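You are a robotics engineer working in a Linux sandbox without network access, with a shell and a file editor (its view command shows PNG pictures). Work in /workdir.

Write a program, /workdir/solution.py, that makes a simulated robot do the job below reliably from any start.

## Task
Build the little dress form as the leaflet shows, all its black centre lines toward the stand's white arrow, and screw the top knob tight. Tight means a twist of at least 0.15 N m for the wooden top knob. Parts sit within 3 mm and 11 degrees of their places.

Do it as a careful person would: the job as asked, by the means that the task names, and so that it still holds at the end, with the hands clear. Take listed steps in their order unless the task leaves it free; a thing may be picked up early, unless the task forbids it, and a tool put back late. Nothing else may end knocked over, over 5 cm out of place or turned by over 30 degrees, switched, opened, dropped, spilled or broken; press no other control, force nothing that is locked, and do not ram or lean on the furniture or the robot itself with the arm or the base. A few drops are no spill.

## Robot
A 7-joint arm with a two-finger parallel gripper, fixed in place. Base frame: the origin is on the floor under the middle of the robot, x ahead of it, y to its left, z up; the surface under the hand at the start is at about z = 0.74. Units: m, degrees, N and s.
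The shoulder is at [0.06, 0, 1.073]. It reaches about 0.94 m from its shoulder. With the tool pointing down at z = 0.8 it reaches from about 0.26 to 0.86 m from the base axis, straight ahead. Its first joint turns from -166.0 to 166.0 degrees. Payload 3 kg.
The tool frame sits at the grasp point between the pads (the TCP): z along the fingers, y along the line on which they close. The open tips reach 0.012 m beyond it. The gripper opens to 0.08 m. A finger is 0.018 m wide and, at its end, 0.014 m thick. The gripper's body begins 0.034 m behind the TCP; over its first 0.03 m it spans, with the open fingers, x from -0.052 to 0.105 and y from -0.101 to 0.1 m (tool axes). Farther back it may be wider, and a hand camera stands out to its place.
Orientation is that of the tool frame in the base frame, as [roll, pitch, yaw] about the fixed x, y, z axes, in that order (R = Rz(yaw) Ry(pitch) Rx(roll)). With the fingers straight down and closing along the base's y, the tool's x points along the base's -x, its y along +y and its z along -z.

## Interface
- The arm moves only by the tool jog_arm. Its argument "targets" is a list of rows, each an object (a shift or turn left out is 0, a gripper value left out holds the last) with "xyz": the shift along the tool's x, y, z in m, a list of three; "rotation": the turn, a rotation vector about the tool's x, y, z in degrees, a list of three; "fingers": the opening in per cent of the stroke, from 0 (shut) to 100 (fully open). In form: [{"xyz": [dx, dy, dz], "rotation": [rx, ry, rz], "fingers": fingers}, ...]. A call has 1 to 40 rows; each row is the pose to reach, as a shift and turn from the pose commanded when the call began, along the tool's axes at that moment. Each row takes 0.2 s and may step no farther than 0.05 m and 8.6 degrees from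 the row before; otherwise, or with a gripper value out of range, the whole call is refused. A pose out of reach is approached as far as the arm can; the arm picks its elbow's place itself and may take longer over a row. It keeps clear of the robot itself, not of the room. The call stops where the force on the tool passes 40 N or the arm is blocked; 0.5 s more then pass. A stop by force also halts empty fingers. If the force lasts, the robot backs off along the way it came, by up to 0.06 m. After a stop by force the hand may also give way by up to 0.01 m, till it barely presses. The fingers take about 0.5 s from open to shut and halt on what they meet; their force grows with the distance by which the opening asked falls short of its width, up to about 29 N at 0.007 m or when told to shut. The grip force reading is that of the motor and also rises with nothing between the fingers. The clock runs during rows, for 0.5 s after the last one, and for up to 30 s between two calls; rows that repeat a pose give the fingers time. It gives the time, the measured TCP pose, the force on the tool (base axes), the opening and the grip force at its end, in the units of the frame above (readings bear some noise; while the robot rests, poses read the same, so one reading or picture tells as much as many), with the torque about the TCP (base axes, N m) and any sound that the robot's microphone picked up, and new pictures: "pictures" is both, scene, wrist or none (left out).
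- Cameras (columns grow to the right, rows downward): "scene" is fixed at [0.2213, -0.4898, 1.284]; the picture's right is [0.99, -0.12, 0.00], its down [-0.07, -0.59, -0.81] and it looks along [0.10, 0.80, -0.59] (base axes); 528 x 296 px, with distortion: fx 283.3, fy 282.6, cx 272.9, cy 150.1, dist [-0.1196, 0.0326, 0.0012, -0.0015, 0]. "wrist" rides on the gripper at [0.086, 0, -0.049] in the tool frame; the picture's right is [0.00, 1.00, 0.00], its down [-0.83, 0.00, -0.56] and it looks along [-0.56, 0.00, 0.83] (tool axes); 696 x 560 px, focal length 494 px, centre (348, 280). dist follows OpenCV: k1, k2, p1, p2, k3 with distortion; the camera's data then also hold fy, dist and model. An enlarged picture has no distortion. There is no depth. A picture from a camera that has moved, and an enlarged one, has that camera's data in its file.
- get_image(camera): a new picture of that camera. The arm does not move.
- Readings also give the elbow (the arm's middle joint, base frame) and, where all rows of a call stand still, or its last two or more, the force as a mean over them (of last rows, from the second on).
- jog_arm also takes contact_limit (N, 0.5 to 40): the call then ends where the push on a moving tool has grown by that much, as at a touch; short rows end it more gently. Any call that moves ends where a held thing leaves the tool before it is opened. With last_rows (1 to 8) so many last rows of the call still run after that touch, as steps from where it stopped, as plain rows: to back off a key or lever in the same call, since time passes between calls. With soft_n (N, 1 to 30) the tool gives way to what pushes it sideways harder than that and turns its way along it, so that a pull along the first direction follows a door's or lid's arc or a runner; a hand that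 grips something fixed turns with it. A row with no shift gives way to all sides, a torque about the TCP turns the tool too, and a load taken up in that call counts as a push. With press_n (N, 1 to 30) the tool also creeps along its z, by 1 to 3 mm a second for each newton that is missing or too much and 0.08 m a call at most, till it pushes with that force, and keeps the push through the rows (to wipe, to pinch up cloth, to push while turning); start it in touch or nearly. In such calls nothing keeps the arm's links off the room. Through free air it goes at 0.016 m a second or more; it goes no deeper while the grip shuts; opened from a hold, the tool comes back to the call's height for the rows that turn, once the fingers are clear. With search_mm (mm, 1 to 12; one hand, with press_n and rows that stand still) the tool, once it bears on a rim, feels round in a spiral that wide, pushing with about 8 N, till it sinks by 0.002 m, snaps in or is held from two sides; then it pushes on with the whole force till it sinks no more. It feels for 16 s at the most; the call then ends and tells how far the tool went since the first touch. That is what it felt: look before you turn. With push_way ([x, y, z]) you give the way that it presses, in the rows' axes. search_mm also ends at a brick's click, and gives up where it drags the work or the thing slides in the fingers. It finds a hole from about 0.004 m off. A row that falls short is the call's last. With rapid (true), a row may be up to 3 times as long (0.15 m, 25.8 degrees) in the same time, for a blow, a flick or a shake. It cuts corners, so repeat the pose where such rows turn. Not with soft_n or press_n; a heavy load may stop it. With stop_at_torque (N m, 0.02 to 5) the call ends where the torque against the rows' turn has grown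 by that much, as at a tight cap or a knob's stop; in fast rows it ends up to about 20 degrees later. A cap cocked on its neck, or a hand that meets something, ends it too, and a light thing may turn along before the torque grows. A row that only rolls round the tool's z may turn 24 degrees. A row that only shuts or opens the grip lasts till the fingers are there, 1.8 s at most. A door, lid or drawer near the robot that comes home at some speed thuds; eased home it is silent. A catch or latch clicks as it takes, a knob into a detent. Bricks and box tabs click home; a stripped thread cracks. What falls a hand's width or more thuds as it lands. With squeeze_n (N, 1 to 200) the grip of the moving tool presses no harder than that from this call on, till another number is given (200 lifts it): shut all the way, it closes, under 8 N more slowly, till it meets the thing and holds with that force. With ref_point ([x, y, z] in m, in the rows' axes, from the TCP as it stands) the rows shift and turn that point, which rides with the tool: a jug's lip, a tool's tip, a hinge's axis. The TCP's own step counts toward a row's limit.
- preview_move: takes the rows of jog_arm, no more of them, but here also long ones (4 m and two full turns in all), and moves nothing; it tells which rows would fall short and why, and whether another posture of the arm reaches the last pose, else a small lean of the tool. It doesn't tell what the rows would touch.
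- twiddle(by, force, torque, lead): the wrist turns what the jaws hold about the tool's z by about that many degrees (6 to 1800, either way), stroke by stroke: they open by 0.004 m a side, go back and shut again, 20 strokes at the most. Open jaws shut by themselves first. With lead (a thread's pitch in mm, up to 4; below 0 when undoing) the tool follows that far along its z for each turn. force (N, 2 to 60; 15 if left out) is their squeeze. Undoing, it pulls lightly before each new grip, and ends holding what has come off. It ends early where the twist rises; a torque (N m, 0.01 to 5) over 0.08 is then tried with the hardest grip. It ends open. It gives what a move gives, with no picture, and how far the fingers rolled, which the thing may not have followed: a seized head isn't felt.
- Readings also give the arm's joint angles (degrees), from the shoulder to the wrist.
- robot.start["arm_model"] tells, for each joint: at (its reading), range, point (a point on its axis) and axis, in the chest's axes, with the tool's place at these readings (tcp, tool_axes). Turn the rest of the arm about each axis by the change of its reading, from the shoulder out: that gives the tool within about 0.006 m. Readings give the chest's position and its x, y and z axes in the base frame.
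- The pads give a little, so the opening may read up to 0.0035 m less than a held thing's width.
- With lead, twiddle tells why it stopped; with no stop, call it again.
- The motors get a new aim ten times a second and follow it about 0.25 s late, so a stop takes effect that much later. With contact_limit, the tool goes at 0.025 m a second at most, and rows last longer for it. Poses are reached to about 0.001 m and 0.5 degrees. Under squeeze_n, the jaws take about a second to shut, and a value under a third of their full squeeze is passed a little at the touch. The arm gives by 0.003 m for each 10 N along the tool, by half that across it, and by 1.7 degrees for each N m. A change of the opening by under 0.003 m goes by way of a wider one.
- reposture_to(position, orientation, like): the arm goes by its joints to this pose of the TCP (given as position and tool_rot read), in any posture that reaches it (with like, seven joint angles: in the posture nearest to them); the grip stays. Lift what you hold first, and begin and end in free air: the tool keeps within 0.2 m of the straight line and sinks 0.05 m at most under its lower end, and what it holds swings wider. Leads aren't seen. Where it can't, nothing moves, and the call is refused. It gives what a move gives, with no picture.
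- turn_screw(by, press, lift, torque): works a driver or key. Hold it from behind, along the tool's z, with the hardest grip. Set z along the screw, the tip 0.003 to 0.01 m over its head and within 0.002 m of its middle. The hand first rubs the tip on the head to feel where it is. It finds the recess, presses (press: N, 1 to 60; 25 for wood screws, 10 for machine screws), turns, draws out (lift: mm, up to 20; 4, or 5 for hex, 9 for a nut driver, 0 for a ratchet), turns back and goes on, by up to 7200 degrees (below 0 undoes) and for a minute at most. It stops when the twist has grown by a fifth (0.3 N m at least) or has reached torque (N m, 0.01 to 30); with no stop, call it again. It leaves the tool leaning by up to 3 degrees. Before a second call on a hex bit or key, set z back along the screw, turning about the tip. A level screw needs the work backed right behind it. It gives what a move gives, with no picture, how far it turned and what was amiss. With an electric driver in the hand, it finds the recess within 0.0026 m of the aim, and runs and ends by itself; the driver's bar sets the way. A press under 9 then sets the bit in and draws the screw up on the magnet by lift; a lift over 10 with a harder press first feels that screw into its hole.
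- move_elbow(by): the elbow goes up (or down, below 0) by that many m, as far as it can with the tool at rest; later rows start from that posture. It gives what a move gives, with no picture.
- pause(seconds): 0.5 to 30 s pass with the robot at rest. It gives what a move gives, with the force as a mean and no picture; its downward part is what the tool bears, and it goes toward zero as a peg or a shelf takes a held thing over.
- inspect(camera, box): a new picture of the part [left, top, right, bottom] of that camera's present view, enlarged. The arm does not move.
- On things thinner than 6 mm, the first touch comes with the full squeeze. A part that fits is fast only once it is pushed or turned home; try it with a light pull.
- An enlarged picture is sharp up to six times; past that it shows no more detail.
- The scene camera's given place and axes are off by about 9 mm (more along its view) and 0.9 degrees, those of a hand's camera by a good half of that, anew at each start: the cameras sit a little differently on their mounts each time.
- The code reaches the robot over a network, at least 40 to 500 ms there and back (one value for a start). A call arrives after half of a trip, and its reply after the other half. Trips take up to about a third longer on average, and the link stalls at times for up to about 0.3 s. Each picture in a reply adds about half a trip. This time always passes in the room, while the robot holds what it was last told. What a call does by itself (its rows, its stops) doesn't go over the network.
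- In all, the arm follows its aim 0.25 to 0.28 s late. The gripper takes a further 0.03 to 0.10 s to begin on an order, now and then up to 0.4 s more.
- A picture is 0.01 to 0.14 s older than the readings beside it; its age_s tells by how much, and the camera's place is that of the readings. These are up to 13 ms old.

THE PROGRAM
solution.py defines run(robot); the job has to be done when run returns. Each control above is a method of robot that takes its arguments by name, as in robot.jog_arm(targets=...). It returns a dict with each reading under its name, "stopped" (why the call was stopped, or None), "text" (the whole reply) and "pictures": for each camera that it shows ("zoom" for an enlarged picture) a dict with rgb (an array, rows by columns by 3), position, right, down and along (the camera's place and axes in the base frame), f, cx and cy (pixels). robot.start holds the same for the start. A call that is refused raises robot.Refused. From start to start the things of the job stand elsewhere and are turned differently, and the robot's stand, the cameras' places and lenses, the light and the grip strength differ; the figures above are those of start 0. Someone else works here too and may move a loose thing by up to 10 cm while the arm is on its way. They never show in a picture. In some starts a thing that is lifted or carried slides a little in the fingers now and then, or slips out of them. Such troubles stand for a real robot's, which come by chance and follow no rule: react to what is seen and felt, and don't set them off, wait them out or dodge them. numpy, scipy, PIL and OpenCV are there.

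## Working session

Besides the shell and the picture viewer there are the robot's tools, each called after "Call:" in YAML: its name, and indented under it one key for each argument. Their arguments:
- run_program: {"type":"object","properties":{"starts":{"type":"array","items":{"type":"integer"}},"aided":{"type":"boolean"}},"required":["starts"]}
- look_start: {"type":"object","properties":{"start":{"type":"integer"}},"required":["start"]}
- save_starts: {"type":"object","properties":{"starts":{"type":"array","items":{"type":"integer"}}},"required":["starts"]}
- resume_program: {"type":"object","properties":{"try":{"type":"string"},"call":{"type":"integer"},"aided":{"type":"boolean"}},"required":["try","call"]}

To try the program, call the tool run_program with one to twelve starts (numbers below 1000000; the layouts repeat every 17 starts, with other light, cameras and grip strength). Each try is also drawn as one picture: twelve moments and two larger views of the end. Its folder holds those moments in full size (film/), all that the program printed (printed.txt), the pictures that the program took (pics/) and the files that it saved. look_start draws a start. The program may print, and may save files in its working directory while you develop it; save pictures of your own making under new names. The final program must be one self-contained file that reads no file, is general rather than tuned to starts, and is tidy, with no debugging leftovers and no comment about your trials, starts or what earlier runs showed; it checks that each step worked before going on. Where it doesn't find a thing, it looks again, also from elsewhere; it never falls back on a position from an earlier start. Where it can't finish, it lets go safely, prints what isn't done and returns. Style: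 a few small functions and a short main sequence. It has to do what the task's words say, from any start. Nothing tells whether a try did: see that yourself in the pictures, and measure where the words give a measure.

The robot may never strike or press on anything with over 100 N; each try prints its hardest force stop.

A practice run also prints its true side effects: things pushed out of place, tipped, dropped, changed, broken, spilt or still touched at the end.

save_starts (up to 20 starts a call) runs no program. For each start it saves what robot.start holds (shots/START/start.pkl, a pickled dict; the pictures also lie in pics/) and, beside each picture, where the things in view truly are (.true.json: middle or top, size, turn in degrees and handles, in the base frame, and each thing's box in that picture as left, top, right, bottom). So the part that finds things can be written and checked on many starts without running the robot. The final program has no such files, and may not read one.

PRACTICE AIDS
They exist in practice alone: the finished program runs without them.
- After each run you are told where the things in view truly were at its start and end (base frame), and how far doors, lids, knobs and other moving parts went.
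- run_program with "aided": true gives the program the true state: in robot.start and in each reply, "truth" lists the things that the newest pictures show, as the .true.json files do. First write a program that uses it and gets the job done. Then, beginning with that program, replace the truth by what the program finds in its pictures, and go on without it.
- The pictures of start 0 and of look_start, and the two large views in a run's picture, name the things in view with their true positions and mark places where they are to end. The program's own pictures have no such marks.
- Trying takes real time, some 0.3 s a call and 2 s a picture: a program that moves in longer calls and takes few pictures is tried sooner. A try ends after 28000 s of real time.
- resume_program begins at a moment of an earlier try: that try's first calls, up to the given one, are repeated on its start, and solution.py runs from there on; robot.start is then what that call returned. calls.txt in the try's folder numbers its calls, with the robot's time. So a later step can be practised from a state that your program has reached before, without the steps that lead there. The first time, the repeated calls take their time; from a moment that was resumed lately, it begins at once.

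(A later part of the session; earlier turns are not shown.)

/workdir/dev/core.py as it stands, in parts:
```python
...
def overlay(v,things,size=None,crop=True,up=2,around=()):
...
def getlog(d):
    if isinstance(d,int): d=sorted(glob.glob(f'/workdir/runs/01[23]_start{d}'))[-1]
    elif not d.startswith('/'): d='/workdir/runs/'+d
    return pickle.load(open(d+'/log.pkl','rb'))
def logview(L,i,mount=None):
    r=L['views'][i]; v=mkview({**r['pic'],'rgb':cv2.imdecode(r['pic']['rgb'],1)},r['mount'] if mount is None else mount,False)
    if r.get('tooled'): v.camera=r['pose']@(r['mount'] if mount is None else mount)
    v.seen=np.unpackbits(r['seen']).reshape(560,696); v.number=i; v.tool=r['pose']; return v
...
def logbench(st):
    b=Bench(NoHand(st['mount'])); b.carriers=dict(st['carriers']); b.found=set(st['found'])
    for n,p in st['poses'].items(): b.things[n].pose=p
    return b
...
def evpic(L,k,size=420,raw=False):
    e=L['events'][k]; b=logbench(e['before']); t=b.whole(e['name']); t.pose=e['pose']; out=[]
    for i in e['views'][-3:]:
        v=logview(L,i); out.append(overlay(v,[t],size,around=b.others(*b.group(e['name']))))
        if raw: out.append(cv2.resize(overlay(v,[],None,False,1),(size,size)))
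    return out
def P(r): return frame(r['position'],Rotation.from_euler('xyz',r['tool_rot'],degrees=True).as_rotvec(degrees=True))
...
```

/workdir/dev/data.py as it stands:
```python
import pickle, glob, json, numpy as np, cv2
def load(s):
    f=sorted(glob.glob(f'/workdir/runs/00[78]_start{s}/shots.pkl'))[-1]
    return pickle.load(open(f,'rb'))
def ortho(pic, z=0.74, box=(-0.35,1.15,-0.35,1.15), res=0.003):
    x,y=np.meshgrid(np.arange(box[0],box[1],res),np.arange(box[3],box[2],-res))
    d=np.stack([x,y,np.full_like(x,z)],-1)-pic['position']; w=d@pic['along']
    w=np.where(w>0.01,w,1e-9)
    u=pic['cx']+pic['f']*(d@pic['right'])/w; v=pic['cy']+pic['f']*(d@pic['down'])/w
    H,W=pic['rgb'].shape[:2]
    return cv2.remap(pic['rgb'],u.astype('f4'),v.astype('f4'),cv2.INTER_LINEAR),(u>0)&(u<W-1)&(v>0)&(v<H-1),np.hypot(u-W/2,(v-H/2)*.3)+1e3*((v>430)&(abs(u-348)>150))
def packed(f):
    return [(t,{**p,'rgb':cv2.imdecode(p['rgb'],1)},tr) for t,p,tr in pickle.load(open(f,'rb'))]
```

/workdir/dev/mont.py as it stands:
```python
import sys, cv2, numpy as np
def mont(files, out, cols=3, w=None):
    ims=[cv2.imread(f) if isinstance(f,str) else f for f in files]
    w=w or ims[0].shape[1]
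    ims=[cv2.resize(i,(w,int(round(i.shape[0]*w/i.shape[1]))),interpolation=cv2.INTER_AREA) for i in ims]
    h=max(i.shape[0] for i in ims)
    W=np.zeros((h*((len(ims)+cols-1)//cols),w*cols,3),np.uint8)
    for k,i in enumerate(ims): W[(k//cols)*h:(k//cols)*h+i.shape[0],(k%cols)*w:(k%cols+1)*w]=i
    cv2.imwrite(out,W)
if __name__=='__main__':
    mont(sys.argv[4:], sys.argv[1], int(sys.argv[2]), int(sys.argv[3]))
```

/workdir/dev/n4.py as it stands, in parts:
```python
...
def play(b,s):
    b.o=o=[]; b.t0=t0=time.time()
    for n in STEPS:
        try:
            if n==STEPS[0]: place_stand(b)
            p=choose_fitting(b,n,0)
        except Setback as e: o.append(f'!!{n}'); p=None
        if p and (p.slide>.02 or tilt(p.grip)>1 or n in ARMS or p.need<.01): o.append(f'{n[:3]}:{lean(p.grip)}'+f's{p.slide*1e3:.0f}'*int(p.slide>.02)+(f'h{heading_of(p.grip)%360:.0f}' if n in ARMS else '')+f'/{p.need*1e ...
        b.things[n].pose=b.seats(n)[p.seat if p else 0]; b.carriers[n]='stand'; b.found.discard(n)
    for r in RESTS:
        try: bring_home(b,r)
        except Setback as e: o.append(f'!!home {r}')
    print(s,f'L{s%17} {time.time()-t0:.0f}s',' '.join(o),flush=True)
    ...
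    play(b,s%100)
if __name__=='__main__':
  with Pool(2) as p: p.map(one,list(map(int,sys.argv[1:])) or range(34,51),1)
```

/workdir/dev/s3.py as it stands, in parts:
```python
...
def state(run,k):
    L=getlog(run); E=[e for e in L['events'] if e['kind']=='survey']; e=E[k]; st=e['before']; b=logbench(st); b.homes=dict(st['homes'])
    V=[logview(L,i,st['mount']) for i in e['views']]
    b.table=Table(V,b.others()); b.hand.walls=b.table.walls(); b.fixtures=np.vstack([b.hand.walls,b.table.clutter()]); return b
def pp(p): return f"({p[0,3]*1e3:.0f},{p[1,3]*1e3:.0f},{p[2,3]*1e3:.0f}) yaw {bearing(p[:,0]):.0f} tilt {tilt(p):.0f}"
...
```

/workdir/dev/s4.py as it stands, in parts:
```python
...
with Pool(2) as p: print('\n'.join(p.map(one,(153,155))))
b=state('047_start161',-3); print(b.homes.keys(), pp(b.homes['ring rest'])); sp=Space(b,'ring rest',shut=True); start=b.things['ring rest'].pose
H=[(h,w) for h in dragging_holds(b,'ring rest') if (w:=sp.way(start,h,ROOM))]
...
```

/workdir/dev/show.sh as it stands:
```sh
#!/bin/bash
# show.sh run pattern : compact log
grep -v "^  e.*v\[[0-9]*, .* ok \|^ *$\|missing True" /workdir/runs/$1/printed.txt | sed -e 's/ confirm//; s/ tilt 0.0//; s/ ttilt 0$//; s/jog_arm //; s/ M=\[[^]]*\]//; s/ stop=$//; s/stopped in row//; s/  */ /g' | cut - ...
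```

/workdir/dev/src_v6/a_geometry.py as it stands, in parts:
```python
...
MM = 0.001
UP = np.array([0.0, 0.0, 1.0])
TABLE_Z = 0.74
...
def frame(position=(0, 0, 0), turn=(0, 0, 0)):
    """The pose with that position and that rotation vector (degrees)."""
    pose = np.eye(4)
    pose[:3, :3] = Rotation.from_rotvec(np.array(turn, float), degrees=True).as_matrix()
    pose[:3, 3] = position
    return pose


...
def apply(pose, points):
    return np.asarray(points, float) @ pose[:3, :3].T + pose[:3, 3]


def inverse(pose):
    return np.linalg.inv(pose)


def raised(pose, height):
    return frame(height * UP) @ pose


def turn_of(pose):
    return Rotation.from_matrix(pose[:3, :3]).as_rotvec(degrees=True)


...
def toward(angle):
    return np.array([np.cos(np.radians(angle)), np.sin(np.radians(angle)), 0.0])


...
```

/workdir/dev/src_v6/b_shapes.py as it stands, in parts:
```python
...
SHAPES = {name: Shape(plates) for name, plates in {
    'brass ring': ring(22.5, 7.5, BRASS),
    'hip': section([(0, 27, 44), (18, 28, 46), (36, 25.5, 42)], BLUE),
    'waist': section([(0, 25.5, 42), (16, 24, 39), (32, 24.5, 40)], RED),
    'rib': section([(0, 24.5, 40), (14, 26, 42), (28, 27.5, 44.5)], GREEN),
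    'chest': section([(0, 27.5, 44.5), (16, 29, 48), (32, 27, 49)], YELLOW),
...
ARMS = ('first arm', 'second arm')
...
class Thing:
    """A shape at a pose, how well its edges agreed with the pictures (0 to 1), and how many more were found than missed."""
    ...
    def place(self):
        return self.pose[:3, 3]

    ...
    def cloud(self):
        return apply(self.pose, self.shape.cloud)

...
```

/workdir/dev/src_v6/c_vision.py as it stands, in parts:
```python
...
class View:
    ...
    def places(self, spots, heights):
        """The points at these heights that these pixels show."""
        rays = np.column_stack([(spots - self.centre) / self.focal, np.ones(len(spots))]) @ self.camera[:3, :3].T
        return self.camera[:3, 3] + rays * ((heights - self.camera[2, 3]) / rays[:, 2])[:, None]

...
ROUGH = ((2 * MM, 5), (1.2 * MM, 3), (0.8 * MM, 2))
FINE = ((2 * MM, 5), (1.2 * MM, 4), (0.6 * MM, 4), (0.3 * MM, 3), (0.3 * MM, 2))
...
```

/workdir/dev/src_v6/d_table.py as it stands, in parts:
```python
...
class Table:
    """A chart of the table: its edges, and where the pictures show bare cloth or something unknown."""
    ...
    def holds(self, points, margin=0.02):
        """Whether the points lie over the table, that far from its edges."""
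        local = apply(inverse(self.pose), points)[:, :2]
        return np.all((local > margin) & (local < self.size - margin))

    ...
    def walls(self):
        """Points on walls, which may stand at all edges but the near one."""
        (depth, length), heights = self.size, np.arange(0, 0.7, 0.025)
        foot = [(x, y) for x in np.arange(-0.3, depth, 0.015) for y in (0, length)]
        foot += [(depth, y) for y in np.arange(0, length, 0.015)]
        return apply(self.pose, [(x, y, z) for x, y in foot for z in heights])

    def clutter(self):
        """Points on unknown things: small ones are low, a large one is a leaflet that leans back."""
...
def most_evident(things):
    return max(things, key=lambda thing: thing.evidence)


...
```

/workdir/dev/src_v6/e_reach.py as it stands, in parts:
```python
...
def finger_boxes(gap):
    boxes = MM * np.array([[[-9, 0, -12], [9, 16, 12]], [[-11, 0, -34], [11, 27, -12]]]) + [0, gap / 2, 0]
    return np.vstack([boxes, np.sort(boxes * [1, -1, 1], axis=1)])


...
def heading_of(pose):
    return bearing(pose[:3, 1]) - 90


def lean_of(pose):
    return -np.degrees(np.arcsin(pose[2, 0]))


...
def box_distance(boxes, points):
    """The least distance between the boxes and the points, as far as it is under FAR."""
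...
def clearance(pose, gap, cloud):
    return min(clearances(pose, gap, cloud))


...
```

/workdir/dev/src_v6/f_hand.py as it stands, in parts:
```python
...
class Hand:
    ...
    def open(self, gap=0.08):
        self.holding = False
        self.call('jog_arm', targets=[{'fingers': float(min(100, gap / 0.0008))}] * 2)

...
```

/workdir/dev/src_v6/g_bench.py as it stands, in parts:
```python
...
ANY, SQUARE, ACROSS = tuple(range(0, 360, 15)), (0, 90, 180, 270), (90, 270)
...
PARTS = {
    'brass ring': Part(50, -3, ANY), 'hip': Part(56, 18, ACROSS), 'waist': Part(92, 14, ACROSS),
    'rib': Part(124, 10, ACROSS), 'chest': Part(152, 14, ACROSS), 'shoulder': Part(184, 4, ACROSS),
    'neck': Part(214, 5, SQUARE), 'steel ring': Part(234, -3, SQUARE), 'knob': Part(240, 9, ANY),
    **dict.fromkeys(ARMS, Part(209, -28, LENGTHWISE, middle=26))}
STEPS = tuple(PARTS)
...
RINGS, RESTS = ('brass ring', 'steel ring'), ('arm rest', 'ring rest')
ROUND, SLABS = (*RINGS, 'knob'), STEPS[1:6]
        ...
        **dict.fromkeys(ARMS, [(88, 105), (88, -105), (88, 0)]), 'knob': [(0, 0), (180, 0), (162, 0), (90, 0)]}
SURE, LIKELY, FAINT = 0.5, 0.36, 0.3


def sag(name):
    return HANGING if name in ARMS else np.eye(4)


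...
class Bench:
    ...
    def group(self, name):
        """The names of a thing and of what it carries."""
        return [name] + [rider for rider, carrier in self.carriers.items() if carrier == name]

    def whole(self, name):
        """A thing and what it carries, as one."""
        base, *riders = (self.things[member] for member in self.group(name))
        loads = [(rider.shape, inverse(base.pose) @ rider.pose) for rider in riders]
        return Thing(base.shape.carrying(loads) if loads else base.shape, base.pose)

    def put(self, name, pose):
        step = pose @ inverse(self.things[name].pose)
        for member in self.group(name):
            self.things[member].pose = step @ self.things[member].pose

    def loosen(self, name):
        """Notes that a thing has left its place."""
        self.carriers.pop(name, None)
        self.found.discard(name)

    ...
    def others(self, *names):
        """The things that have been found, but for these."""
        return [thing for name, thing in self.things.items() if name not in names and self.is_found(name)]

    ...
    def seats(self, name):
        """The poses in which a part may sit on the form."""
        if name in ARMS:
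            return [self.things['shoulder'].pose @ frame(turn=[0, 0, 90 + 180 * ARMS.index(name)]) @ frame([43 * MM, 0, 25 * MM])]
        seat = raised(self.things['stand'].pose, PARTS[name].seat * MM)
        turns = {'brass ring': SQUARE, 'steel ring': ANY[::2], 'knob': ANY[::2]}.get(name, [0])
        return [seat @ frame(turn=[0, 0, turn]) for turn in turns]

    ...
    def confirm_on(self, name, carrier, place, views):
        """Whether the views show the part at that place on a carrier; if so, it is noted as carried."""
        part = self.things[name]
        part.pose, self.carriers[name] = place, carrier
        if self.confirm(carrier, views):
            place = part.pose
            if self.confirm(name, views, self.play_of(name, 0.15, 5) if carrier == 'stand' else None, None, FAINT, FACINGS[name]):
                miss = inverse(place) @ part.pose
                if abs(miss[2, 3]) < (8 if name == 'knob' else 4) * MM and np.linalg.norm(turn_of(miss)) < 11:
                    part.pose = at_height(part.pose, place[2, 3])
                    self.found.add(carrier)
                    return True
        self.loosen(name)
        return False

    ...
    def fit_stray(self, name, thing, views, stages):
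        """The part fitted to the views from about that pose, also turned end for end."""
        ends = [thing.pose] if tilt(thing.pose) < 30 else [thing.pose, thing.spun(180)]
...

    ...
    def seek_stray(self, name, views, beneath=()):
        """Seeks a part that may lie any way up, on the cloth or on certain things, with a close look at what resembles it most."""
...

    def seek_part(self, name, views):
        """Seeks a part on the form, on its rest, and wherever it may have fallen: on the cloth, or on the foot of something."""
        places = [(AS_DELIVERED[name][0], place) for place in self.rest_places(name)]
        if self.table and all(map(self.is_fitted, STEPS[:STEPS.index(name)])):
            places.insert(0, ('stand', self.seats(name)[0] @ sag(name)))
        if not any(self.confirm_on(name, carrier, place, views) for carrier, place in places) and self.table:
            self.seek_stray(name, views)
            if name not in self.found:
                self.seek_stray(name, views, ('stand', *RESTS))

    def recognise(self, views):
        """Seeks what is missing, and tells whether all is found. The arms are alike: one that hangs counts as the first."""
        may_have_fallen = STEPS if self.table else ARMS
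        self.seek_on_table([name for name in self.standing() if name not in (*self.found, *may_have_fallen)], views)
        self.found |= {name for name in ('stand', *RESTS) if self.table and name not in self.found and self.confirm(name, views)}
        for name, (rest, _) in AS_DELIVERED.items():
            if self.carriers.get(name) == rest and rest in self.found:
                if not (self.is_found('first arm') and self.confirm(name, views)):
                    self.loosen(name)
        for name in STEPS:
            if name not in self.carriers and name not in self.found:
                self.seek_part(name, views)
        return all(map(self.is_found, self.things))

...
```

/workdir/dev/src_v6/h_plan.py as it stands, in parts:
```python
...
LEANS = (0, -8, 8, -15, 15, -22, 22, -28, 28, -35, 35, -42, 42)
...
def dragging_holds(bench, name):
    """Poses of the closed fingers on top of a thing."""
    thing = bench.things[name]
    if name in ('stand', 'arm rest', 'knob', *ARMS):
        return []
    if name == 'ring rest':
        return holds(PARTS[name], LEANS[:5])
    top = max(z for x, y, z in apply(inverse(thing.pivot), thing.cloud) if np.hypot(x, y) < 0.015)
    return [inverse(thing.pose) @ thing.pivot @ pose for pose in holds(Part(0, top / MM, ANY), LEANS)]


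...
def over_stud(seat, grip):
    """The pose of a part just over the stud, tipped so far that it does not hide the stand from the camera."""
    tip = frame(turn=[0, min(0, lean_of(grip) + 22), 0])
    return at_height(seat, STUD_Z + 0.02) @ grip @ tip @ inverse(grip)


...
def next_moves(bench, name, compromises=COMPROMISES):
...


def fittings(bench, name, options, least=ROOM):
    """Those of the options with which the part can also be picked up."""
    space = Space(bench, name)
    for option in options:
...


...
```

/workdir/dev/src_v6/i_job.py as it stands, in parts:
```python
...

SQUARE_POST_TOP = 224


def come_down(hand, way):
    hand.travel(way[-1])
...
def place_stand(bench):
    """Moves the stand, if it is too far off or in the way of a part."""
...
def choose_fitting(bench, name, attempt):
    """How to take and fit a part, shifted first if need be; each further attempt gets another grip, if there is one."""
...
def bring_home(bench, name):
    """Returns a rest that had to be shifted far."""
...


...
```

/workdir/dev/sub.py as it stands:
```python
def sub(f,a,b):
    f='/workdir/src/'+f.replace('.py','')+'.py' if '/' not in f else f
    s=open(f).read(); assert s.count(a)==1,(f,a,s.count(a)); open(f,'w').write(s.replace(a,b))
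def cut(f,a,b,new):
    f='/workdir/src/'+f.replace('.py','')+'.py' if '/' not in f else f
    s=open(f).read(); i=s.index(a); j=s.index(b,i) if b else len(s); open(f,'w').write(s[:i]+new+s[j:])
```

```bash
cd /workdir && for s in 173 178 186; do dev/show.sh 048_start$s | grep -B4 "the stand is no longer\|met something" | cut -c1-170; done; dev/show.sh 048_start179 | grep -B12 -A6 "does not go onto" | cut -c1-170; dev/show.sh 048_start180 | grep -B3  "no longer" | cut -c1-170; for s in 172 173 177; do dev/show.sh 048_start$s | grep -B1  "\(hip\|waist\) is no longer" | cut -c1-170; done
```

```text
 e43 #211 chest v[35] ok 0.41 (479.4,408.4,1008.3) yaw -49.5 tilt 0.4 step [ 0. -0. 0.1] [ 0. -0. 0.]
 e44 #211 stand v[35] NO 0.00 (479.5,410.0,740.0) yaw -49.2 step [-0. -0. 0.] [ 0. 0. -0.]
 #217 t=527 {'contact_limit': 4} p=[663.1, 141.1, 772.9] F=[1.6, 0.0, -1.3] gap=0.0557 j7=71.9 
 #218 t=530 {'contact_limit': 4} p=[662.0, 141.3, 768.5] F=[-0.9, 0.1, 1.3] gap=0.0557 j7=71.8 stop= 11: contact
chest: the stand is no longer where it was
 e52 #243 rib v[39] ok 0.42 (543.0,186.8,1007.0) yaw -42.3 tilt 0.4 step [-0. 0. -1.8] [ 0. -0. 0.]
 e53 #243 stand v[39] NO 0.22 (542.4,183.2,740.0) yaw -43.7 step [ 0.5 -2. 0. ] [ 0. 0. -1.9]
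 #248 t=557 {'contact_limit': 4} p=[485.8, 359.8, 769.0] F=[0.4, 0.4, -0.9] gap=0.0532 j7=-96.3 
 #249 t=560 {'contact_limit': 4} p=[486.4, 359.1, 764.6] F=[0.4, 0.3, -0.5] gap=0.0532 j7=-95.8 
rib: the stand is no longer where it was
--
SHIFT ring rest (683.6,318.0,740.0) yaw -37.1 -> (686.7,378.0,740.0) yaw -37.1 tilt 0.0 lift 0 lean 15
 e87 #406 ring rest v[64] ok 0.68 (683.9,318.2,740.0) yaw -37.0 step [0.1 0.4 0. ] [0. 0. 0.1]
 #407 t=911 {} p=[690.0, 314.5, 801.6] F=[0.3, 0.2, 0.2] gap=0.0001 j7=-40.3 
 #409 t=915 {'contact_limit': 4} p=[689.2, 313.7, 763.0] F=[0.4, -0.3, 0.3] gap=0.0001 j7=-40.0 stop= 2: contact
steel ring: the fingers met something on their way to the ring rest
 #211 t=481 {} p=[661.5, -25.2, 768.3] F=[-0.1, 0.5, -0.3] gap=0.0556 j7=-176.6 
 e44 #217 chest v[34] NO 0.34 (454.9,275.8,1009.5) yaw -167.8 tilt 0.6 step [-0. 0. 0.3] [ 0. -0. -0.]
 e45 #217 stand v[34] NO 0.00 (454.8,275.4,740.0) yaw -167.9 step [-0. 0. 0.] [0. 0. 0.]
 #223 t=510 {'contact_limit': 4} p=[662.4, -26.0, 773.5] F=[0.8, -0.2, -0.3] gap=0.0551 j7=-182.4 stop= 2: contact
chest: the stand is no longer where it was
--
 e59 #280 chest v[48] ok 0.73 (455.6,275.4,1007.4) yaw -168.2 tilt 0.3 step [ 0. 0. -0.4] [ 0. 0. -0.]
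 e60 #280 stand v[48] NO 0.00 (454.8,275.3,740.0) yaw -168.5 step [-0. 0. 0.] [0. 0. 0.]
 #285 t=669 {'contact_limit': 4} p=[691.4, -28.2, 771.7] F=[-1.4, 0.0, -0.3] gap=0.0556 j7=1.2 
 #286 t=672 {'contact_limit': 4} p=[691.7, -28.9, 768.5] F=[-0.3, -0.4, 1.2] gap=0.0556 j7=1.1 stop= 11: contact
chest: the stand is no longer where it was
 e9 #58 stand v[11] ok 0.72 (537.0,347.5,740.0) yaw -34.0 step [-0.3 0.5 0. ] [ 0. 0. -0.5]
 e10 #58 brass ring v[11] ok 0.73 (537.1,347.6,788.4) yaw 56.0 step [ 0.2 -0. -1.6] [ 0. 0. -0.]
FIT hip lean -22 heading 90 need 0.012 slide 69
 e11 #63 hip v[12] ok 0.64 (392.7,240.2,740.0) yaw -85.9 step [ 0.2 -0.1 0. ] [ 0. 0. -0.7]
 #66 t=163 {'contact_limit': 4} p=[405.7, 240.9, 774.1] F=[0.4, 0.8, -0.3] gap=0.0699 j7=14.8 
 #70 t=167 {} p=[406.1, 241.0, 772.8] F=[-0.9, 0.1, -0.3] gap=0.0525 j7=14.8 
 e12 #74 hip v[13] ok 0.53 (536.6,347.1,1006.2) yaw -34.2 tilt 0.1 step [-0. -0. -1.1] [-0. -0. -0.]
 e13 #74 stand v[13] ok 0.78 (537.3,347.2,740.0) yaw -34.8 step [ 0.4 -0.1 0. ] [ 0. 0. -0.7]
 #78 t=180 {'contact_limit': 3} p=[543.5, 358.6, 1003.1] F=[1.7, -0.9, -0.4] gap=0.0525 j7=-14.8 stop= 2: contact
 #79 t=197 {'press_n': 4, 'search_mm': 4} p=[545.2, 355.2, 1004.8] F=[1.8, 3.8, 1.3] gap=0.0525 j7=-14.5 
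 #84 t=206 {'contact_limit': 4} p=[404.1, 239.3, 775.6] F=[-0.5, 0.4, -0.8] gap=0.0525 j7=14.8 
 #85 t=208 {'contact_limit': 4} p=[405.6, 239.1, 773.5] F=[-0.9, -0.3, 1.1] gap=0.0525 j7=14.7 stop= 5: contact
hip: it does not go onto the post
 e27 #115 hip v[20, 21, 22] NO 0.08 (537.1,347.2,794.0) yaw 145.9 step [-0. -0. -2.] [ 0. 0. 179.2]
STRAY hip True (391.9,237.9,740.0) yaw -84.8 mid [392. 238. 760.]
 mount [0.51 3.47 6.44] [ 0.43 -0.11 0.51] 12 views [0.72, 0.79, 0.77, 0.68, 0.83, 0.67, 0.79, 0.76, 0.79, 0.81]
 e28 survey 29s table (733.8,-231.2,740.0) yaw 45.1 [0.582 1.499]
FIT hip lean -28 heading 90 need 0.012 slide 67
 e29 #130 hip v[26] ok 0.69 (392.3,237.9,740.0) yaw -85.3 step [0.1 0.3 0. ] [ 0. 0. -0.4]
 e83 survey 28s table (768.5,-128.4,740.0) yaw 45.1 [0.581 1.449]
FIT shoulder lean 8 heading -90 need 0.012 slide 21
 e84 #402 shoulder v[76] NO 0.05 (427.8,364.5,740.0) yaw -161.3 step [-3.2 -0.9 0. ] [0. 0. 1.2]
shoulder: the shoulder is no longer where it was
 e31 #114 hip v[26] NO 0.09 (291.3,508.7,740.0) yaw -150.4 step [-5.1 5.2 0. ] [ 0. 0. 179.9]
hip: the hip is no longer where it was
 e11 #60 hip v[12] NO 0.06 (399.1,182.1,740.0) yaw 20.9 step [-6. 7.5 0. ] [ 0. 0. 175.2]
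hip: the hip is no longer where it was
 e32 #144 waist v[25] NO 0.06 (608.3,14.3,740.0) yaw -113.0 step [2.7 3.7 0. ] [0. 0. 7.6]
waist: the waist is no longer where it was
```

```bash
cd /workdir && cat > dev/s7.py <<'EOF'
exec(open('/workdir/dev/core.py').read())
out=[]
def full(L,k):
    e=L['events'][k]; b=logbench(e['before']); t=b.whole(e['name']); t.pose=e['before']['poses'][e['name']]
    v=logview(L,e['views'][-1]); return cv2.resize(overlay(v,[t],None,False,1,around=b.others(*b.group(e['name']))),(435,350))
for r,k in ((173,44),(178,53),(186,45),(186,60),(179,13),(174,62)):
    L=getlog(f'048_start{r}'); out.append(full(L,k))
L=getlog('048_start174')
for k in (44,60): out.append(cv2.resize(evpic(L,k,350)[0],(435,350)))
v=logview(L,43); out.append(cv2.resize(overlay(v,[],None,False,1),(435,350)))
mont(out,'m.png',3)
EOF
python3 dev/s7.py; grep -n "e8[67] \|#40[5-9]\|#410" runs/048_start178/printed.txt | cut -c1-220
```

```text
159:  e86 #401 confirm neck v[63] ok 0.72 (543.0,185.0,954.0) yaw -41.6 tilt 0.0 step [ 0.1 -0.  -0. ] [0.  0.  0.3]
161:  e87 #406 confirm ring rest v[64] ok 0.68 (683.9,318.2,740.0) yaw -37.0 tilt 0.0 step [0.1 0.4 0. ] [0.  0.  0.1]
162:    #407 t=911 jog_arm {} p=[690.0, 314.5, 801.6] F=[0.3, 0.2, 0.2] M=[-0.01, -0.02, 0.03] gap=0.0001 j7=-40.3  stop=
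163:    #409 t=915 jog_arm {'contact_limit': 4} p=[689.2, 313.7, 763.0] F=[0.4, -0.3, 0.3] M=[0.04, 0.02, -0.04] gap=0.0001 j7=-40.0  stop=stopped in row 2: contact
```

View /workdir/m.png

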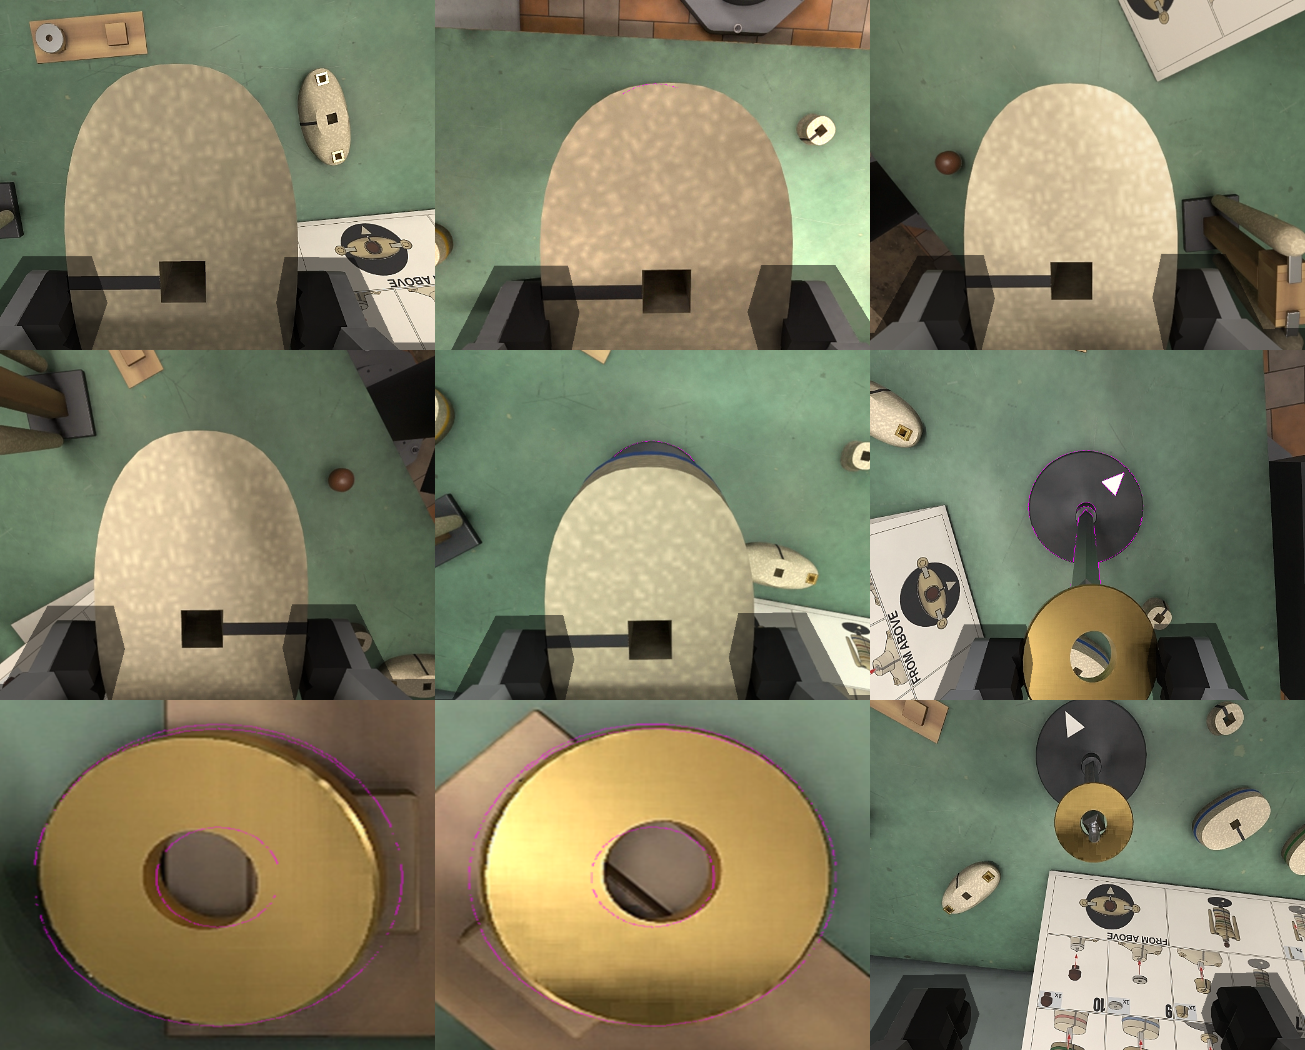

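```bash
cd /workdir && cat > dev/e6.py <<'EOF'
from sub import *
sub('h_plan','min(0, lean_of(grip) + 22)','min(0, lean_of(grip) + 14)')
sub('g_bench','''                if abs(miss[2, 3]) < (8 if name == 'knob' else 4) * MM and np.linalg.norm(turn_of(miss)) < 11:
''','''                if all(abs(miss[:3, 3]) < MM * np.array([8, 8, 8 if name == 'knob' else 4])) and np.linalg.norm(turn_of(miss)) < 11:
''')
sub('g_bench','''    def seek_part(self, name, views):
        """Seeks a part on the form, on its rest, and wherever it may have fallen: on the cloth, or on the foot of something."""
''','''    def seek_on_post(self, name, views):
        """Seeks a part that is caught on the top of the post."""
        top = raised(self.things['stand'].pose, 228 * MM)
        options = [Thing(SHAPES[name], top @ frame(turn=[0, 0, yaw])) for yaw in range(0, 180, 180 if name in ROUND else 20)]
        thing = self.fit_stray(name, most_evident(self.fit_stray(name, option, views, ROUGH) for option in options), views, FINE)
        if thing.agreement > SURE and thing.place[2] > TABLE_Z + (PARTS[name].seat + 4) * MM:
            self.put(name, thing.pose)
            self.found.add(name)

    def seek_part(self, name, views):
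        """Seeks a part on the form, on its rest, and wherever it may have fallen."""
''')
cut('g_bench','''        if self.table and all(map(self.is_fitted''','    def recognise','''        is_due = self.table and all(map(self.is_fitted, STEPS[:STEPS.index(name)]))
        if is_due:
            places.insert(0, ('stand', self.seats(name)[0] @ sag(name)))
        if any(self.confirm_on(name, carrier, place, views) for carrier, place in places) or not self.table:
            return
        if is_due and name in ('brass ring', *SLABS, 'neck'):
            self.seek_on_post(name, views)
        for beneath in ((), ('stand', *RESTS)):
            if name not in self.found:
                self.seek_stray(name, views, beneath)

''')
EOF
cd dev && python3 e6.py && cd .. && cat > dev/s8.py <<'EOF'
import sys; sys.argv=sys.argv[:1]
exec(open('/workdir/dev/s3.py').read())
def load(run,k):
    L=getlog(run); e=[e for e in L['events'] if e['kind']=='survey'][k]; st=e['before']; b=logbench(st)
    V=[logview(L,i,st['mount']) for i in e['views']]; b.table=Table(V,b.others()); b.look_from=lambda p:[]
    b.hand.walls=b.table.walls(); b.fixtures=np.vstack([b.hand.walls,b.table.clutter()]); return b,V
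def one(a):
    run,k,n=a
    b,V=load(run,k); b.loosen(n); t0=time.time(); f0=b.fit_stray; last=[]
    b.fit_stray=lambda *a: (last.append(f0(*a)),last[-1])[1]
    b.seek_on_post(n,V[:9]); print(a,'post',n in b.found,round(last[-1].agreement,2),pp(last[-1].pose),round(time.time()-t0))
    if n not in b.found: b.seek_part(n,V[:9]); print('   ',n in b.found,b.carriers.get(n),pp(b.things[n].pose),round(last[-1].agreement,2))
    if n in b.found: print('   fits',[(round(lean_of(f.way_out[0])),round(heading_of(f.way_out[0]))) for f in itertools.islice(fittings(b,n,next_moves(b,n)),3)])
with Pool(2) as p: p.map(one,[('048_start174',k,'brass ring') for k in (1,2,3,4)]+[('048_start179',1,'hip'),('048_start180',3,'shoulder')],1)
L=getlog('048_start178'); b=logbench(L['events'][87]['before']); w=b.whole('ring rest'); T=P(L['calls'][408][2]); print(pp(T),heading_of(inverse(w.pose)@T),lean_of(T))
c=w.cloud; print(box_distance(finger_boxes(0),apply(inverse(T),c[c[:,2]>.743])),[(n,round(clearance(T,0,t.cloud)*1e3)) for n,t in b.things.items()])
EOF
python3 dev/s8.py
```

```text
('048_start174', 1, 'brass ring') post False 0.07 (151,466,959) yaw -57 tilt 1 0
    False None (357,454,748) yaw -22 tilt 0 0.28
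('048_start174', 4, 'brass ring') post True 0.52 (151,468,964) yaw -59 tilt 12 0
   fits [(12, -253), (12, -239), (12, -224)]
('048_start179', 1, 'hip') post False 0.07 (537,344,978) yaw 103 tilt 7 5
    True None (392,238,740) yaw -85 tilt 0 0.67
   fits [(-22, 5), (-28, 5), (-35, 5)]
('048_start174', 2, 'brass ring') post False 0.08 (153,460,969) yaw -57 tilt 2 0
    False None (356,456,748) yaw -22 tilt 0 0.27
('048_start174', 3, 'brass ring') post False 0.08 (152,466,960) yaw -38 tilt 5 0
    False None (356,456,748) yaw -22 tilt 0 0.27
('048_start180', 3, 'shoulder') post False 0.09 (651,436,967) yaw 36 tilt 6 6
    True None (343,506,770) yaw -92 tilt 180 0.69
   fits [(-60, -182), (-54, -182)]
(689,314,763) yaw -97 tilt 165 -239.57440130638716 -14.999999999999993
0.0 [('brass ring', 50), ('hip', 50), ('waist', 50), ('rib', 50), ('chest', 30), ('shoulder', 12), ('neck', 15), ('steel ring', 0), ('knob', 50), ('stand', 17), ('ring rest', 13), ('arm rest', 35), ('first arm', 22), ('second arm', 50)]
```

```bash
cd /workdir && cat > dev/e7.py <<'EOF'
from sub import *
cut('g_bench','    def seek_on_post','    def seek_part','''    def seek_near(self, name, poses, views):
        """Seeks a part that is caught, perhaps aslant, at about one of these poses."""
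        rough = most_evident(self.fit_stray(name, Thing(SHAPES[name], pose), views, ROUGH) for pose in poses)
        thing = self.fit_stray(name, rough, views, FINE)
        if thing.agreement > 0.45:
            self.put(name, thing.pose)
            self.found.add(name)

''')
sub('g_bench','''        if is_due and name in ('brass ring', *SLABS, 'neck'):
            self.seek_on_post(name, views)
''','''        if is_due and PARTS[name].seat < POST_TOP and name not in ARMS:
            top = raised(self.things['stand'].pose, (POST_TOP + 4) * MM)
            self.seek_near(name, [top @ frame(turn=[0, 0, yaw]) for yaw in range(0, 180, 20)], views)
        if name in RINGS and name not in self.found and places:
            self.seek_near(name, [places[-1][1] @ frame(0.012 * toward(angle) - 2 * MM * UP) for angle in ANY[::3]], views)
''')
sub('g_bench','''SURE, LIKELY, FAINT = 0.5, 0.36, 0.3
''','''SURE, LIKELY, FAINT = 0.5, 0.36, 0.3
POST_TOP = 224
''')
sub('i_job','''SQUARE_POST_TOP = 224


''','')
sub('i_job','SQUARE_POST_TOP','POST_TOP')
sub('h_plan','''        return holds(PARTS[name], LEANS[:5])
''','''        raised_parts = np.array([point for point in bench.whole(name).shape.cloud if point[2] > 3 * MM])
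        return [hold for hold in holds(PARTS[name], LEANS[:5])
                if box_distance(finger_boxes(0), apply(inverse(hold), raised_parts)) > 1.5 * MM]
''')
EOF
cd dev && python3 e7.py && cd .. && sed -n 1,8p src/i_job.py && cat > dev/s8.py <<'EOF'
import sys; sys.argv=sys.argv[:1]
exec(open('/workdir/dev/s3.py').read())
def load(run,k):
    L=getlog(run); e=[e for e in L['events'] if e['kind']=='survey'][k]; st=e['before']; b=logbench(st)
    V=[logview(L,i,st['mount']) for i in e['views']]; b.table=Table(V,b.others()); b.look_from=lambda p:[]
    b.hand.walls=b.table.walls(); b.fixtures=np.vstack([b.hand.walls,b.table.clutter()]); return b,V
def one(a):
    run,k,n=a
    b,V=load(run,k); b.loosen(n); t0=time.time(); f0=b.fit_stray; last=[]
    b.fit_stray=lambda *a: (last.append(f0(*a)),last[-1])[1]
    b.seek_part(n,V[:9]); print(a,n in b.found,b.carriers.get(n),pp(b.things[n].pose),[round(t.agreement,2) for t in last[9:]][:20],round(time.time()-t0))
    if n in b.found: print('   fits',[(round(lean_of(f.way_out[0])),round(heading_of(f.way_out[0]))) for f in itertools.islice(fittings(b,n,next_moves(b,n)),3)])
    return overlay(V[1],[b.things[n]],300),overlay(V[2],[b.things[n]],300),overlay(V[4],[b.things[n]],300),overlay(V[5],[b.things[n]],300)
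with Pool(2) as p: R=p.map(one,[('048_start174',k,'brass ring') for k in (1,2,4)]+[('047_start154',-1,'brass ring')],1)
mont([x for r in R for x in r],'m.png',4)
b=state('048_start178',3); H=dragging_holds(b,'ring rest'); print(len(H),sorted((round(lean_of(h)),round(heading_of(h))%360) for h in H))
EOF
python3 dev/s8.py 2>&1 | sed 's/np.float64//g'
```

```text
# ---------------------------------------------------------------- handling the things

def come_down(hand, way):
    hand.travel(way[-1])
    hand.move(*way[-2:0:-1])

('048_start174', 1, 'brass ring') True None (357,454,748) yaw 23 tilt 2 [(0.07), (0.17), (0.61), (0.6), (0.6), (0.23), (0.28), (0.18), (0.19), (0.6)] 3
   fits [(-2, 23), (-1, 38), (-1, 53)]
('048_start174', 4, 'brass ring') True None (151,468,964) yaw -49 tilt 12 [(0.51)] 2
   fits [(-11, -35), (12, -259), (12, -244)]
('048_start174', 2, 'brass ring') True None (359,459,745) yaw -3 tilt 17 [(0.06), (0.19), (0.53), (0.58), (0.42), (0.27), (0.26), (0.2), (0.22), (0.57)] 3
   fits [(-16, 44), (-17, 59), (-16, 73)]
('047_start154', -1, 'brass ring') True None (679,313,746) yaw -87 tilt 12 [(0.09), (0.26), (0.26), (0.21), (0.27), (0.24), (0.72), (0.72), (0.19), (0.72)] 3
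   fits [(-26, -147), (27, 18)]
46 [(-15, 0), (-15, 15), (-15, 30), (-15, 165), (-15, 180), (-15, 195), (-15, 330), (-15, 345), (-8, 0), (-8, 15), (-8, 30), (-8, 150), (-8, 165), (-8, 180), (-8, 195), (-8, 210), (-8, 330), (-8, 345), (0, 0), (0, 15), (0, 30), (0, 150), (0, 165), (0, 180), (0, 195), (0, 210), (0, 330), (0, 345), (8, 0), (8, 15), (8, 30), (8, 150), (8, 165), (8, 180), (8, 195), (8, 210), (8, 330), (8, 345), (15, 0), (15, 15), (15, 150), (15, 165), (15, 180), (15, 195), (15, 210), (15, 345)]
```

```bash
cd /workdir && cat > dev/e8.py <<'EOF'
from sub import *
cut('h_plan','''        raised_parts =''','''    top = max(z for''','''        cloud = bench.whole(name).shape.cloud
        return [hold for hold in holds(PARTS[name], LEANS[:5])
                if box_distance(finger_boxes(-3 * MM), apply(inverse(hold), cloud[cloud[:, 2] > 3 * MM])) > 0.5 * MM]
''')
EOF
cd dev && python3 e8.py && cd .. && cat > dev/s9.py <<'EOF'
import sys; sys.argv=sys.argv[:1]
exec(open('/workdir/dev/s3.py').read())
for r,k in (('048_start178',3),('048_start186',0)):
    b=state(r,k); H=dragging_holds(b,'ring rest'); print(b.group('ring rest'),{l:sorted(round(heading_of(h))%360 for h in H if round(lean_of(h))==l) for l in LEANS[:5]})
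EOF
python3 dev/s9.py; time python3 dev/n4.py 2>&1 | cut -c1-330
```

```text
['ring rest', 'steel ring'] {0: [0, 15, 30, 45, 75, 90, 105, 135, 150, 165, 180, 195, 210, 225, 255, 270, 285, 315, 330, 345], -8: [0, 15, 30, 45, 75, 90, 105, 150, 165, 180, 195, 210, 225, 255, 270, 285, 315, 330, 345], 8: [0, 15, 30, 45, 75, 90, 105, 135, 150, 165, 180, 195, 210, 225, 255, 270, 285, 330, 345], -15: [0, 15, 30, 45, 75, 90, 105, 150, 165, 180, 195, 210, 225, 255, 270, 285, 315, 330, 345], 15: [0, 15, 30, 45, 75, 90, 105, 135, 150, 165, 180, 195, 210, 225, 255, 270, 285, 330, 345]}
['ring rest', 'brass ring', 'steel ring'] {0: [0, 15, 30, 90, 150, 165, 180, 195, 210, 270, 330, 345], -8: [0, 15, 30, 90, 150, 165, 180, 195, 210, 270, 330, 345], 8: [0, 15, 30, 90, 150, 165, 180, 195, 210, 270, 330, 345], -15: [0, 15, 30, 90, 150, 165, 180, 195, 210, 270, 330, 345], 15: [0, 15, 30, 90, 150, 165, 180, 195, 210, 270, 330, 345]}
35 L1 33s [stand 20mm turn 0 lean 0 lift 0.012 @18s] bra:-35s92/8 hip:-22s69/12 wai:-8s42/5 rib:-22/12 [chest 130mm turn 0 lean -42 lift 0 @24s] che:-8s43/12 sho:0s22/12 nec:0/12 ste:0/12 kno:0/12 fir:8h180/8 [arm rest 100mm turn -20 lean -22 lift 0.012 @31s] sec:8h180/8 [arm rest 80mm turn 20 lean -8 lift 0.012 @33s]
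34 L0 40s [stand 60mm turn 0 lean 0 lift 0.012 @37s] bra:-35s92/12 hip:-22s69/12 [waist 0mm turn 45 lean 0 lift 0.012 @39s] wai:-22s37/12 rib:-22/12 che:-22/12 sho:-22/5 nec:0/12 ste:-8/12 kno:0/12 fir:8h180/8 sec:8h165/5
36 L2 13s [stand 130mm turn 0 lean -8 lift 0.012 @9s] bra:-35s92/12 hip:-22s69/12 wai:0s46/5 rib:-22/12 che:0s44/12 sho:0s22/12 nec:0/12 ste:0/12 [knob 20mm turn 0 lean -8 lift 0.012 @12s] kno:0/12 fir:8h180/8 sec:8h180/8
37 L3 7s bra:-35s92/12 hip:-22s69/12 wai:-22s37/12 rib:-22/12 che:-22/12 [shoulder 20mm turn 0 lean 0 lift 0 @7s] sho:-8s21/12 nec:0/12 ste:0/12 kno:0/12 fir:8h180/8 sec:8h180/8
38 L4 2s bra:-35s92/8 hip:-22s69/12 wai:-22s37/12 rib:-22/12 che:-22/12 sho:-8s21/12 nec:0/12 ste:0/12 kno:0/12 fir:8h180/8 sec:8h180/8
40 L6 5s bra:-35s92/12 hip:-22s69/12 wai:-22s37/12 rib:-22/12 che:0s44/12 sho:0s22/12 nec:0/12 ste:0/12 kno:0/12 [arm rest 20mm turn -0 lean 0 lift 0.012 @5s] fir:8h180/8 sec:8h180/8
41 L7 15s [stand 40mm turn 0 lean 0 lift 0.012 @10s] bra:-35s92/12 hip:-22s69/12 wai:-28s35/12 rib:-22/12 che:0s44/12 sho:0s22/12 nec:0/12 ste:-28/5 kno:0/12 fir:8h180/8 [arm rest 0mm turn -20 lean 0 lift 0.012 @15s] sec:8h180/8
39 L5 25s bra:-35s92/12 hip:-8s74/5 [waist 40mm turn 0 lean -15 lift 0 @14s] wai:-42s32/8 rib:0s76/12 che:0s44/12 [shoulder 20mm turn 0 lean 0 lift 0 @17s] sho:0s22/12 nec:0/12 ste:0/12 [knob 20mm turn -0 lean -8 lift 0.012 @19s] kno:0/12 fir:8h180/8 [arm rest 60mm turn -20 lean -15 lift 0.012 @23s] sec:8h165/5 [arm rest 40mm tu
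42 L8 16s [stand 280mm turn 0 lean 15 lift 0.028 @11s] bra:-35s92/12 hip:-22s69/12 wai:-8s42/5 rib:-22/12 che:0s44/12 sho:0s22/12 nec:0/12 !!steel ring kno:0/12 fir:15h165/8 [arm rest 0mm turn -20 lean 0 lift 0.012 @16s] sec:8h180/8
43 L9 12s bra:-35s92/12 hip:-22s69/12 wai:-22s37/12 rib:-22/12 che:22s42/5 [shoulder 40mm turn 0 lean 0 lift 0 @9s] sho:-8s21/8 nec:0/12 ste:0/12 kno:0/12 fir:8h180/8 [arm rest 20mm turn -20 lean 0 lift 0.012 @12s] sec:8h180/8
45 L11 6s bra:-35s92/8 hip:-8s74/5 [waist 40mm turn -45 lean -8 lift 0.012 @5s] wai:-8s42/5 rib:0s76/12 che:-22/12 sho:0s22/12 nec:0/12 ste:0/12 kno:0/12 fir:8h180/8 sec:8h180/8
46 L12 4s bra:-35s92/8 hip:-22s69/12 wai:-22s37/12 rib:-22/12 che:-22/12 sho:0s22/8 nec:8/12 ste:0/12 kno:0/12 fir:-28h0/5 sec:8h180/8
47 L13 4s bra:-35s92/12 hip:-22s69/12 wai:-22s37/12 rib:-22/12 che:8s43/8 sho:0s22/12 nec:0/12 ste:0/12 kno:0/12 fir:8h165/5 [arm rest 0mm turn -20 lean 0 lift 0.012 @4s] sec:-28h0/5
44 L10 17s bra:-35s92/12 hip:-22s69/12 wai:-22s37/12 rib:-22/12 che:-22/12 sho:0s22/12 nec:0/12 ste:0/12 [knob 60mm turn -0 lean -35 lift 0.012 @12s] kno:0/8 [arm rest 40mm turn 20 lean 8 lift 0.012 @16s] fir:8h165/5 sec:15h165/8 [arm rest 20mm turn -20 lean -15 lift 0.012 @17s]
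49 L15 6s bra:-35s92/12 hip:-22s69/12 wai:-22s37/12 rib:-22/12 che:-22/12 [shoulder 20mm turn -0 lean 0 lift 0 @5s] sho:-8s21/8 nec:0/12 ste:0/12 kno:0/12 fir:8h180/8 sec:8h180/8
48 L14 8s bra:-35s92/12 hip:-22s69/12 [waist 20mm turn 0 lean 0 lift 0 @5s] wai:-22s37/12 rib:0s76/12 che:-22/12 sho:0s22/12 nec:0/12 ste:-8/12 kno:0/12 [arm rest 0mm turn 20 lean 0 lift 0.012 @7s] fir:15h165/8 [arm rest 0mm turn -20 lean 0 lift 0.012 @8s] sec:8h180/8
50 L16 10s [ring rest 20mm turn -0 lean 0 lift 0 @8s] bra:-35s92/8 hip:-22s69/12 wai:-22s37/12 rib:-22/12 che:-22/12 sho:0s22/12 nec:0/12 ste:0/12 kno:0/12 fir:8h180/5 sec:-28h0/5
real	1m57.439s
user	3m40.836s
sys	0m0.169s
```

```bash
cd /workdir && python3 - <<'EOF'
s=open('dev/n4.py').read()
s=s.replace("""        except Setback as e: o.append(f'!!{n}'); p=None
""","""        except Setback as e:
            o.append(f'!{n}')
            try: place_stand(b); p=choose_fitting(b,n,1)
            except Setback: o.append(f'!!{n}'); p=None
""").replace("    for r in RESTS:\n","""        if n=='steel ring':
            try: bring_home(b,'ring rest')
            except Setback as e: o.append('!home ring rest')
    for r in RESTS:
""")
open('dev/n4.py','w').write(s)
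EOF
python3 dev/n4.py 42 | cut -c1-500; cat > dev/s9.py <<'EOF'
import sys; sys.argv=sys.argv[:1]
exec(open('/workdir/dev/n4.py').read().replace("if __name__=='__main__':","if 0:"))
exec(open('/workdir/dev/s3.py').read().replace("exec(open('/workdir/dev/core.py').read())",""))
def go(a):
    b=state(a,0); play(b,8)
with Pool(2) as p: p.map(go,['048_start178','047_start161'])
EOF
python3 dev/s9.py | cut -c1-500
```

```text
42 L8 62s [stand 280mm turn 0 lean 15 lift 0.028 @9s] bra:-35s92/12 hip:-22s69/12 wai:-8s42/5 rib:-22/12 che:0s44/12 sho:0s22/12 nec:0/12 !steel ring [stand 60mm turn 0 lean 0 lift 0.012 @56s] [ring rest 40mm turn 0 lean 15 lift 0 @59s] ste:-8/5 [ring rest 20mm turn -0 lean 0 lift 0 @60s] kno:0/12 fir:15h165/8 [arm rest 0mm turn -20 lean 0 lift 0.012 @62s] sec:8h180/8
8 L8 62s [stand 280mm turn -0 lean 15 lift 0.028 @10s] bra:-35s92/12 hip:-22s69/12 wai:-8s42/5 rib:-22/12 che:0s44/12 sho:0s22/12 nec:0/12 !steel ring [stand 60mm turn -0 lean 0 lift 0.012 @57s] [ring rest 40mm turn -0 lean 15 lift 0 @59s] ste:-8/5 [ring rest 20mm turn -0 lean 0 lift 0 @61s] kno:0/12 fir:15h165/8 [arm rest 0mm turn -20 lean 0 lift 0.012 @62s] sec:8h180/8
8 L8 67s [stand 280mm turn -0 lean 15 lift 0.028 @10s] bra:-35s92/12 hip:-22s69/12 wai:-8s42/5 rib:-22/12 che:0s44/12 sho:0s22/12 nec:0/12 !steel ring [stand 60mm turn -0 lean 0 lift 0.012 @60s] [ring rest 40mm turn -0 lean 15 lift 0 @64s] ste:-8/5 kno:0/12 fir:15h165/8 [arm rest 0mm turn -20 lean 0 lift 0.012 @67s] sec:8h180/8
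```

```bash
cd /workdir && cat > dev/s9.py <<'EOF'
import sys; sys.argv=sys.argv[:1]
exec(open('/workdir/dev/n4.py').read().replace("if __name__=='__main__':","if 0:"))
exec(open('/workdir/dev/s3.py').read().replace("exec(open('/workdir/dev/core.py').read())",""))
b=state('048_start178',0); b.o=[]; b.t0=time.time()
lr=leaves_room; ct=can_take
def can_take(b,n,l):
    r=ct(b,n,l); log.append(n[:3]+'+-'[not r]); return r
def leaves_room(b,l,e):
    log.clear(); r=lr(b,l,e); print(pp(b.things['stand'].pose),e,r,' '.join(log)); return r
log=[]
place_stand(b)
EOF
python3 dev/s9.py | cut -c1-200 | tail -30
```

```text
(579,222,740) yaw -42 tilt 0 0 False bra+ ste-
(544,186,740) yaw -42 tilt 0 0 False wai+ rib+ nec+ bra+ ste-
(579,222,740) yaw -42 tilt 0 1 True bra+ ste- wai+ rib+ nec+ fir+ sec+ kno+ che+ hip+ sho+
```

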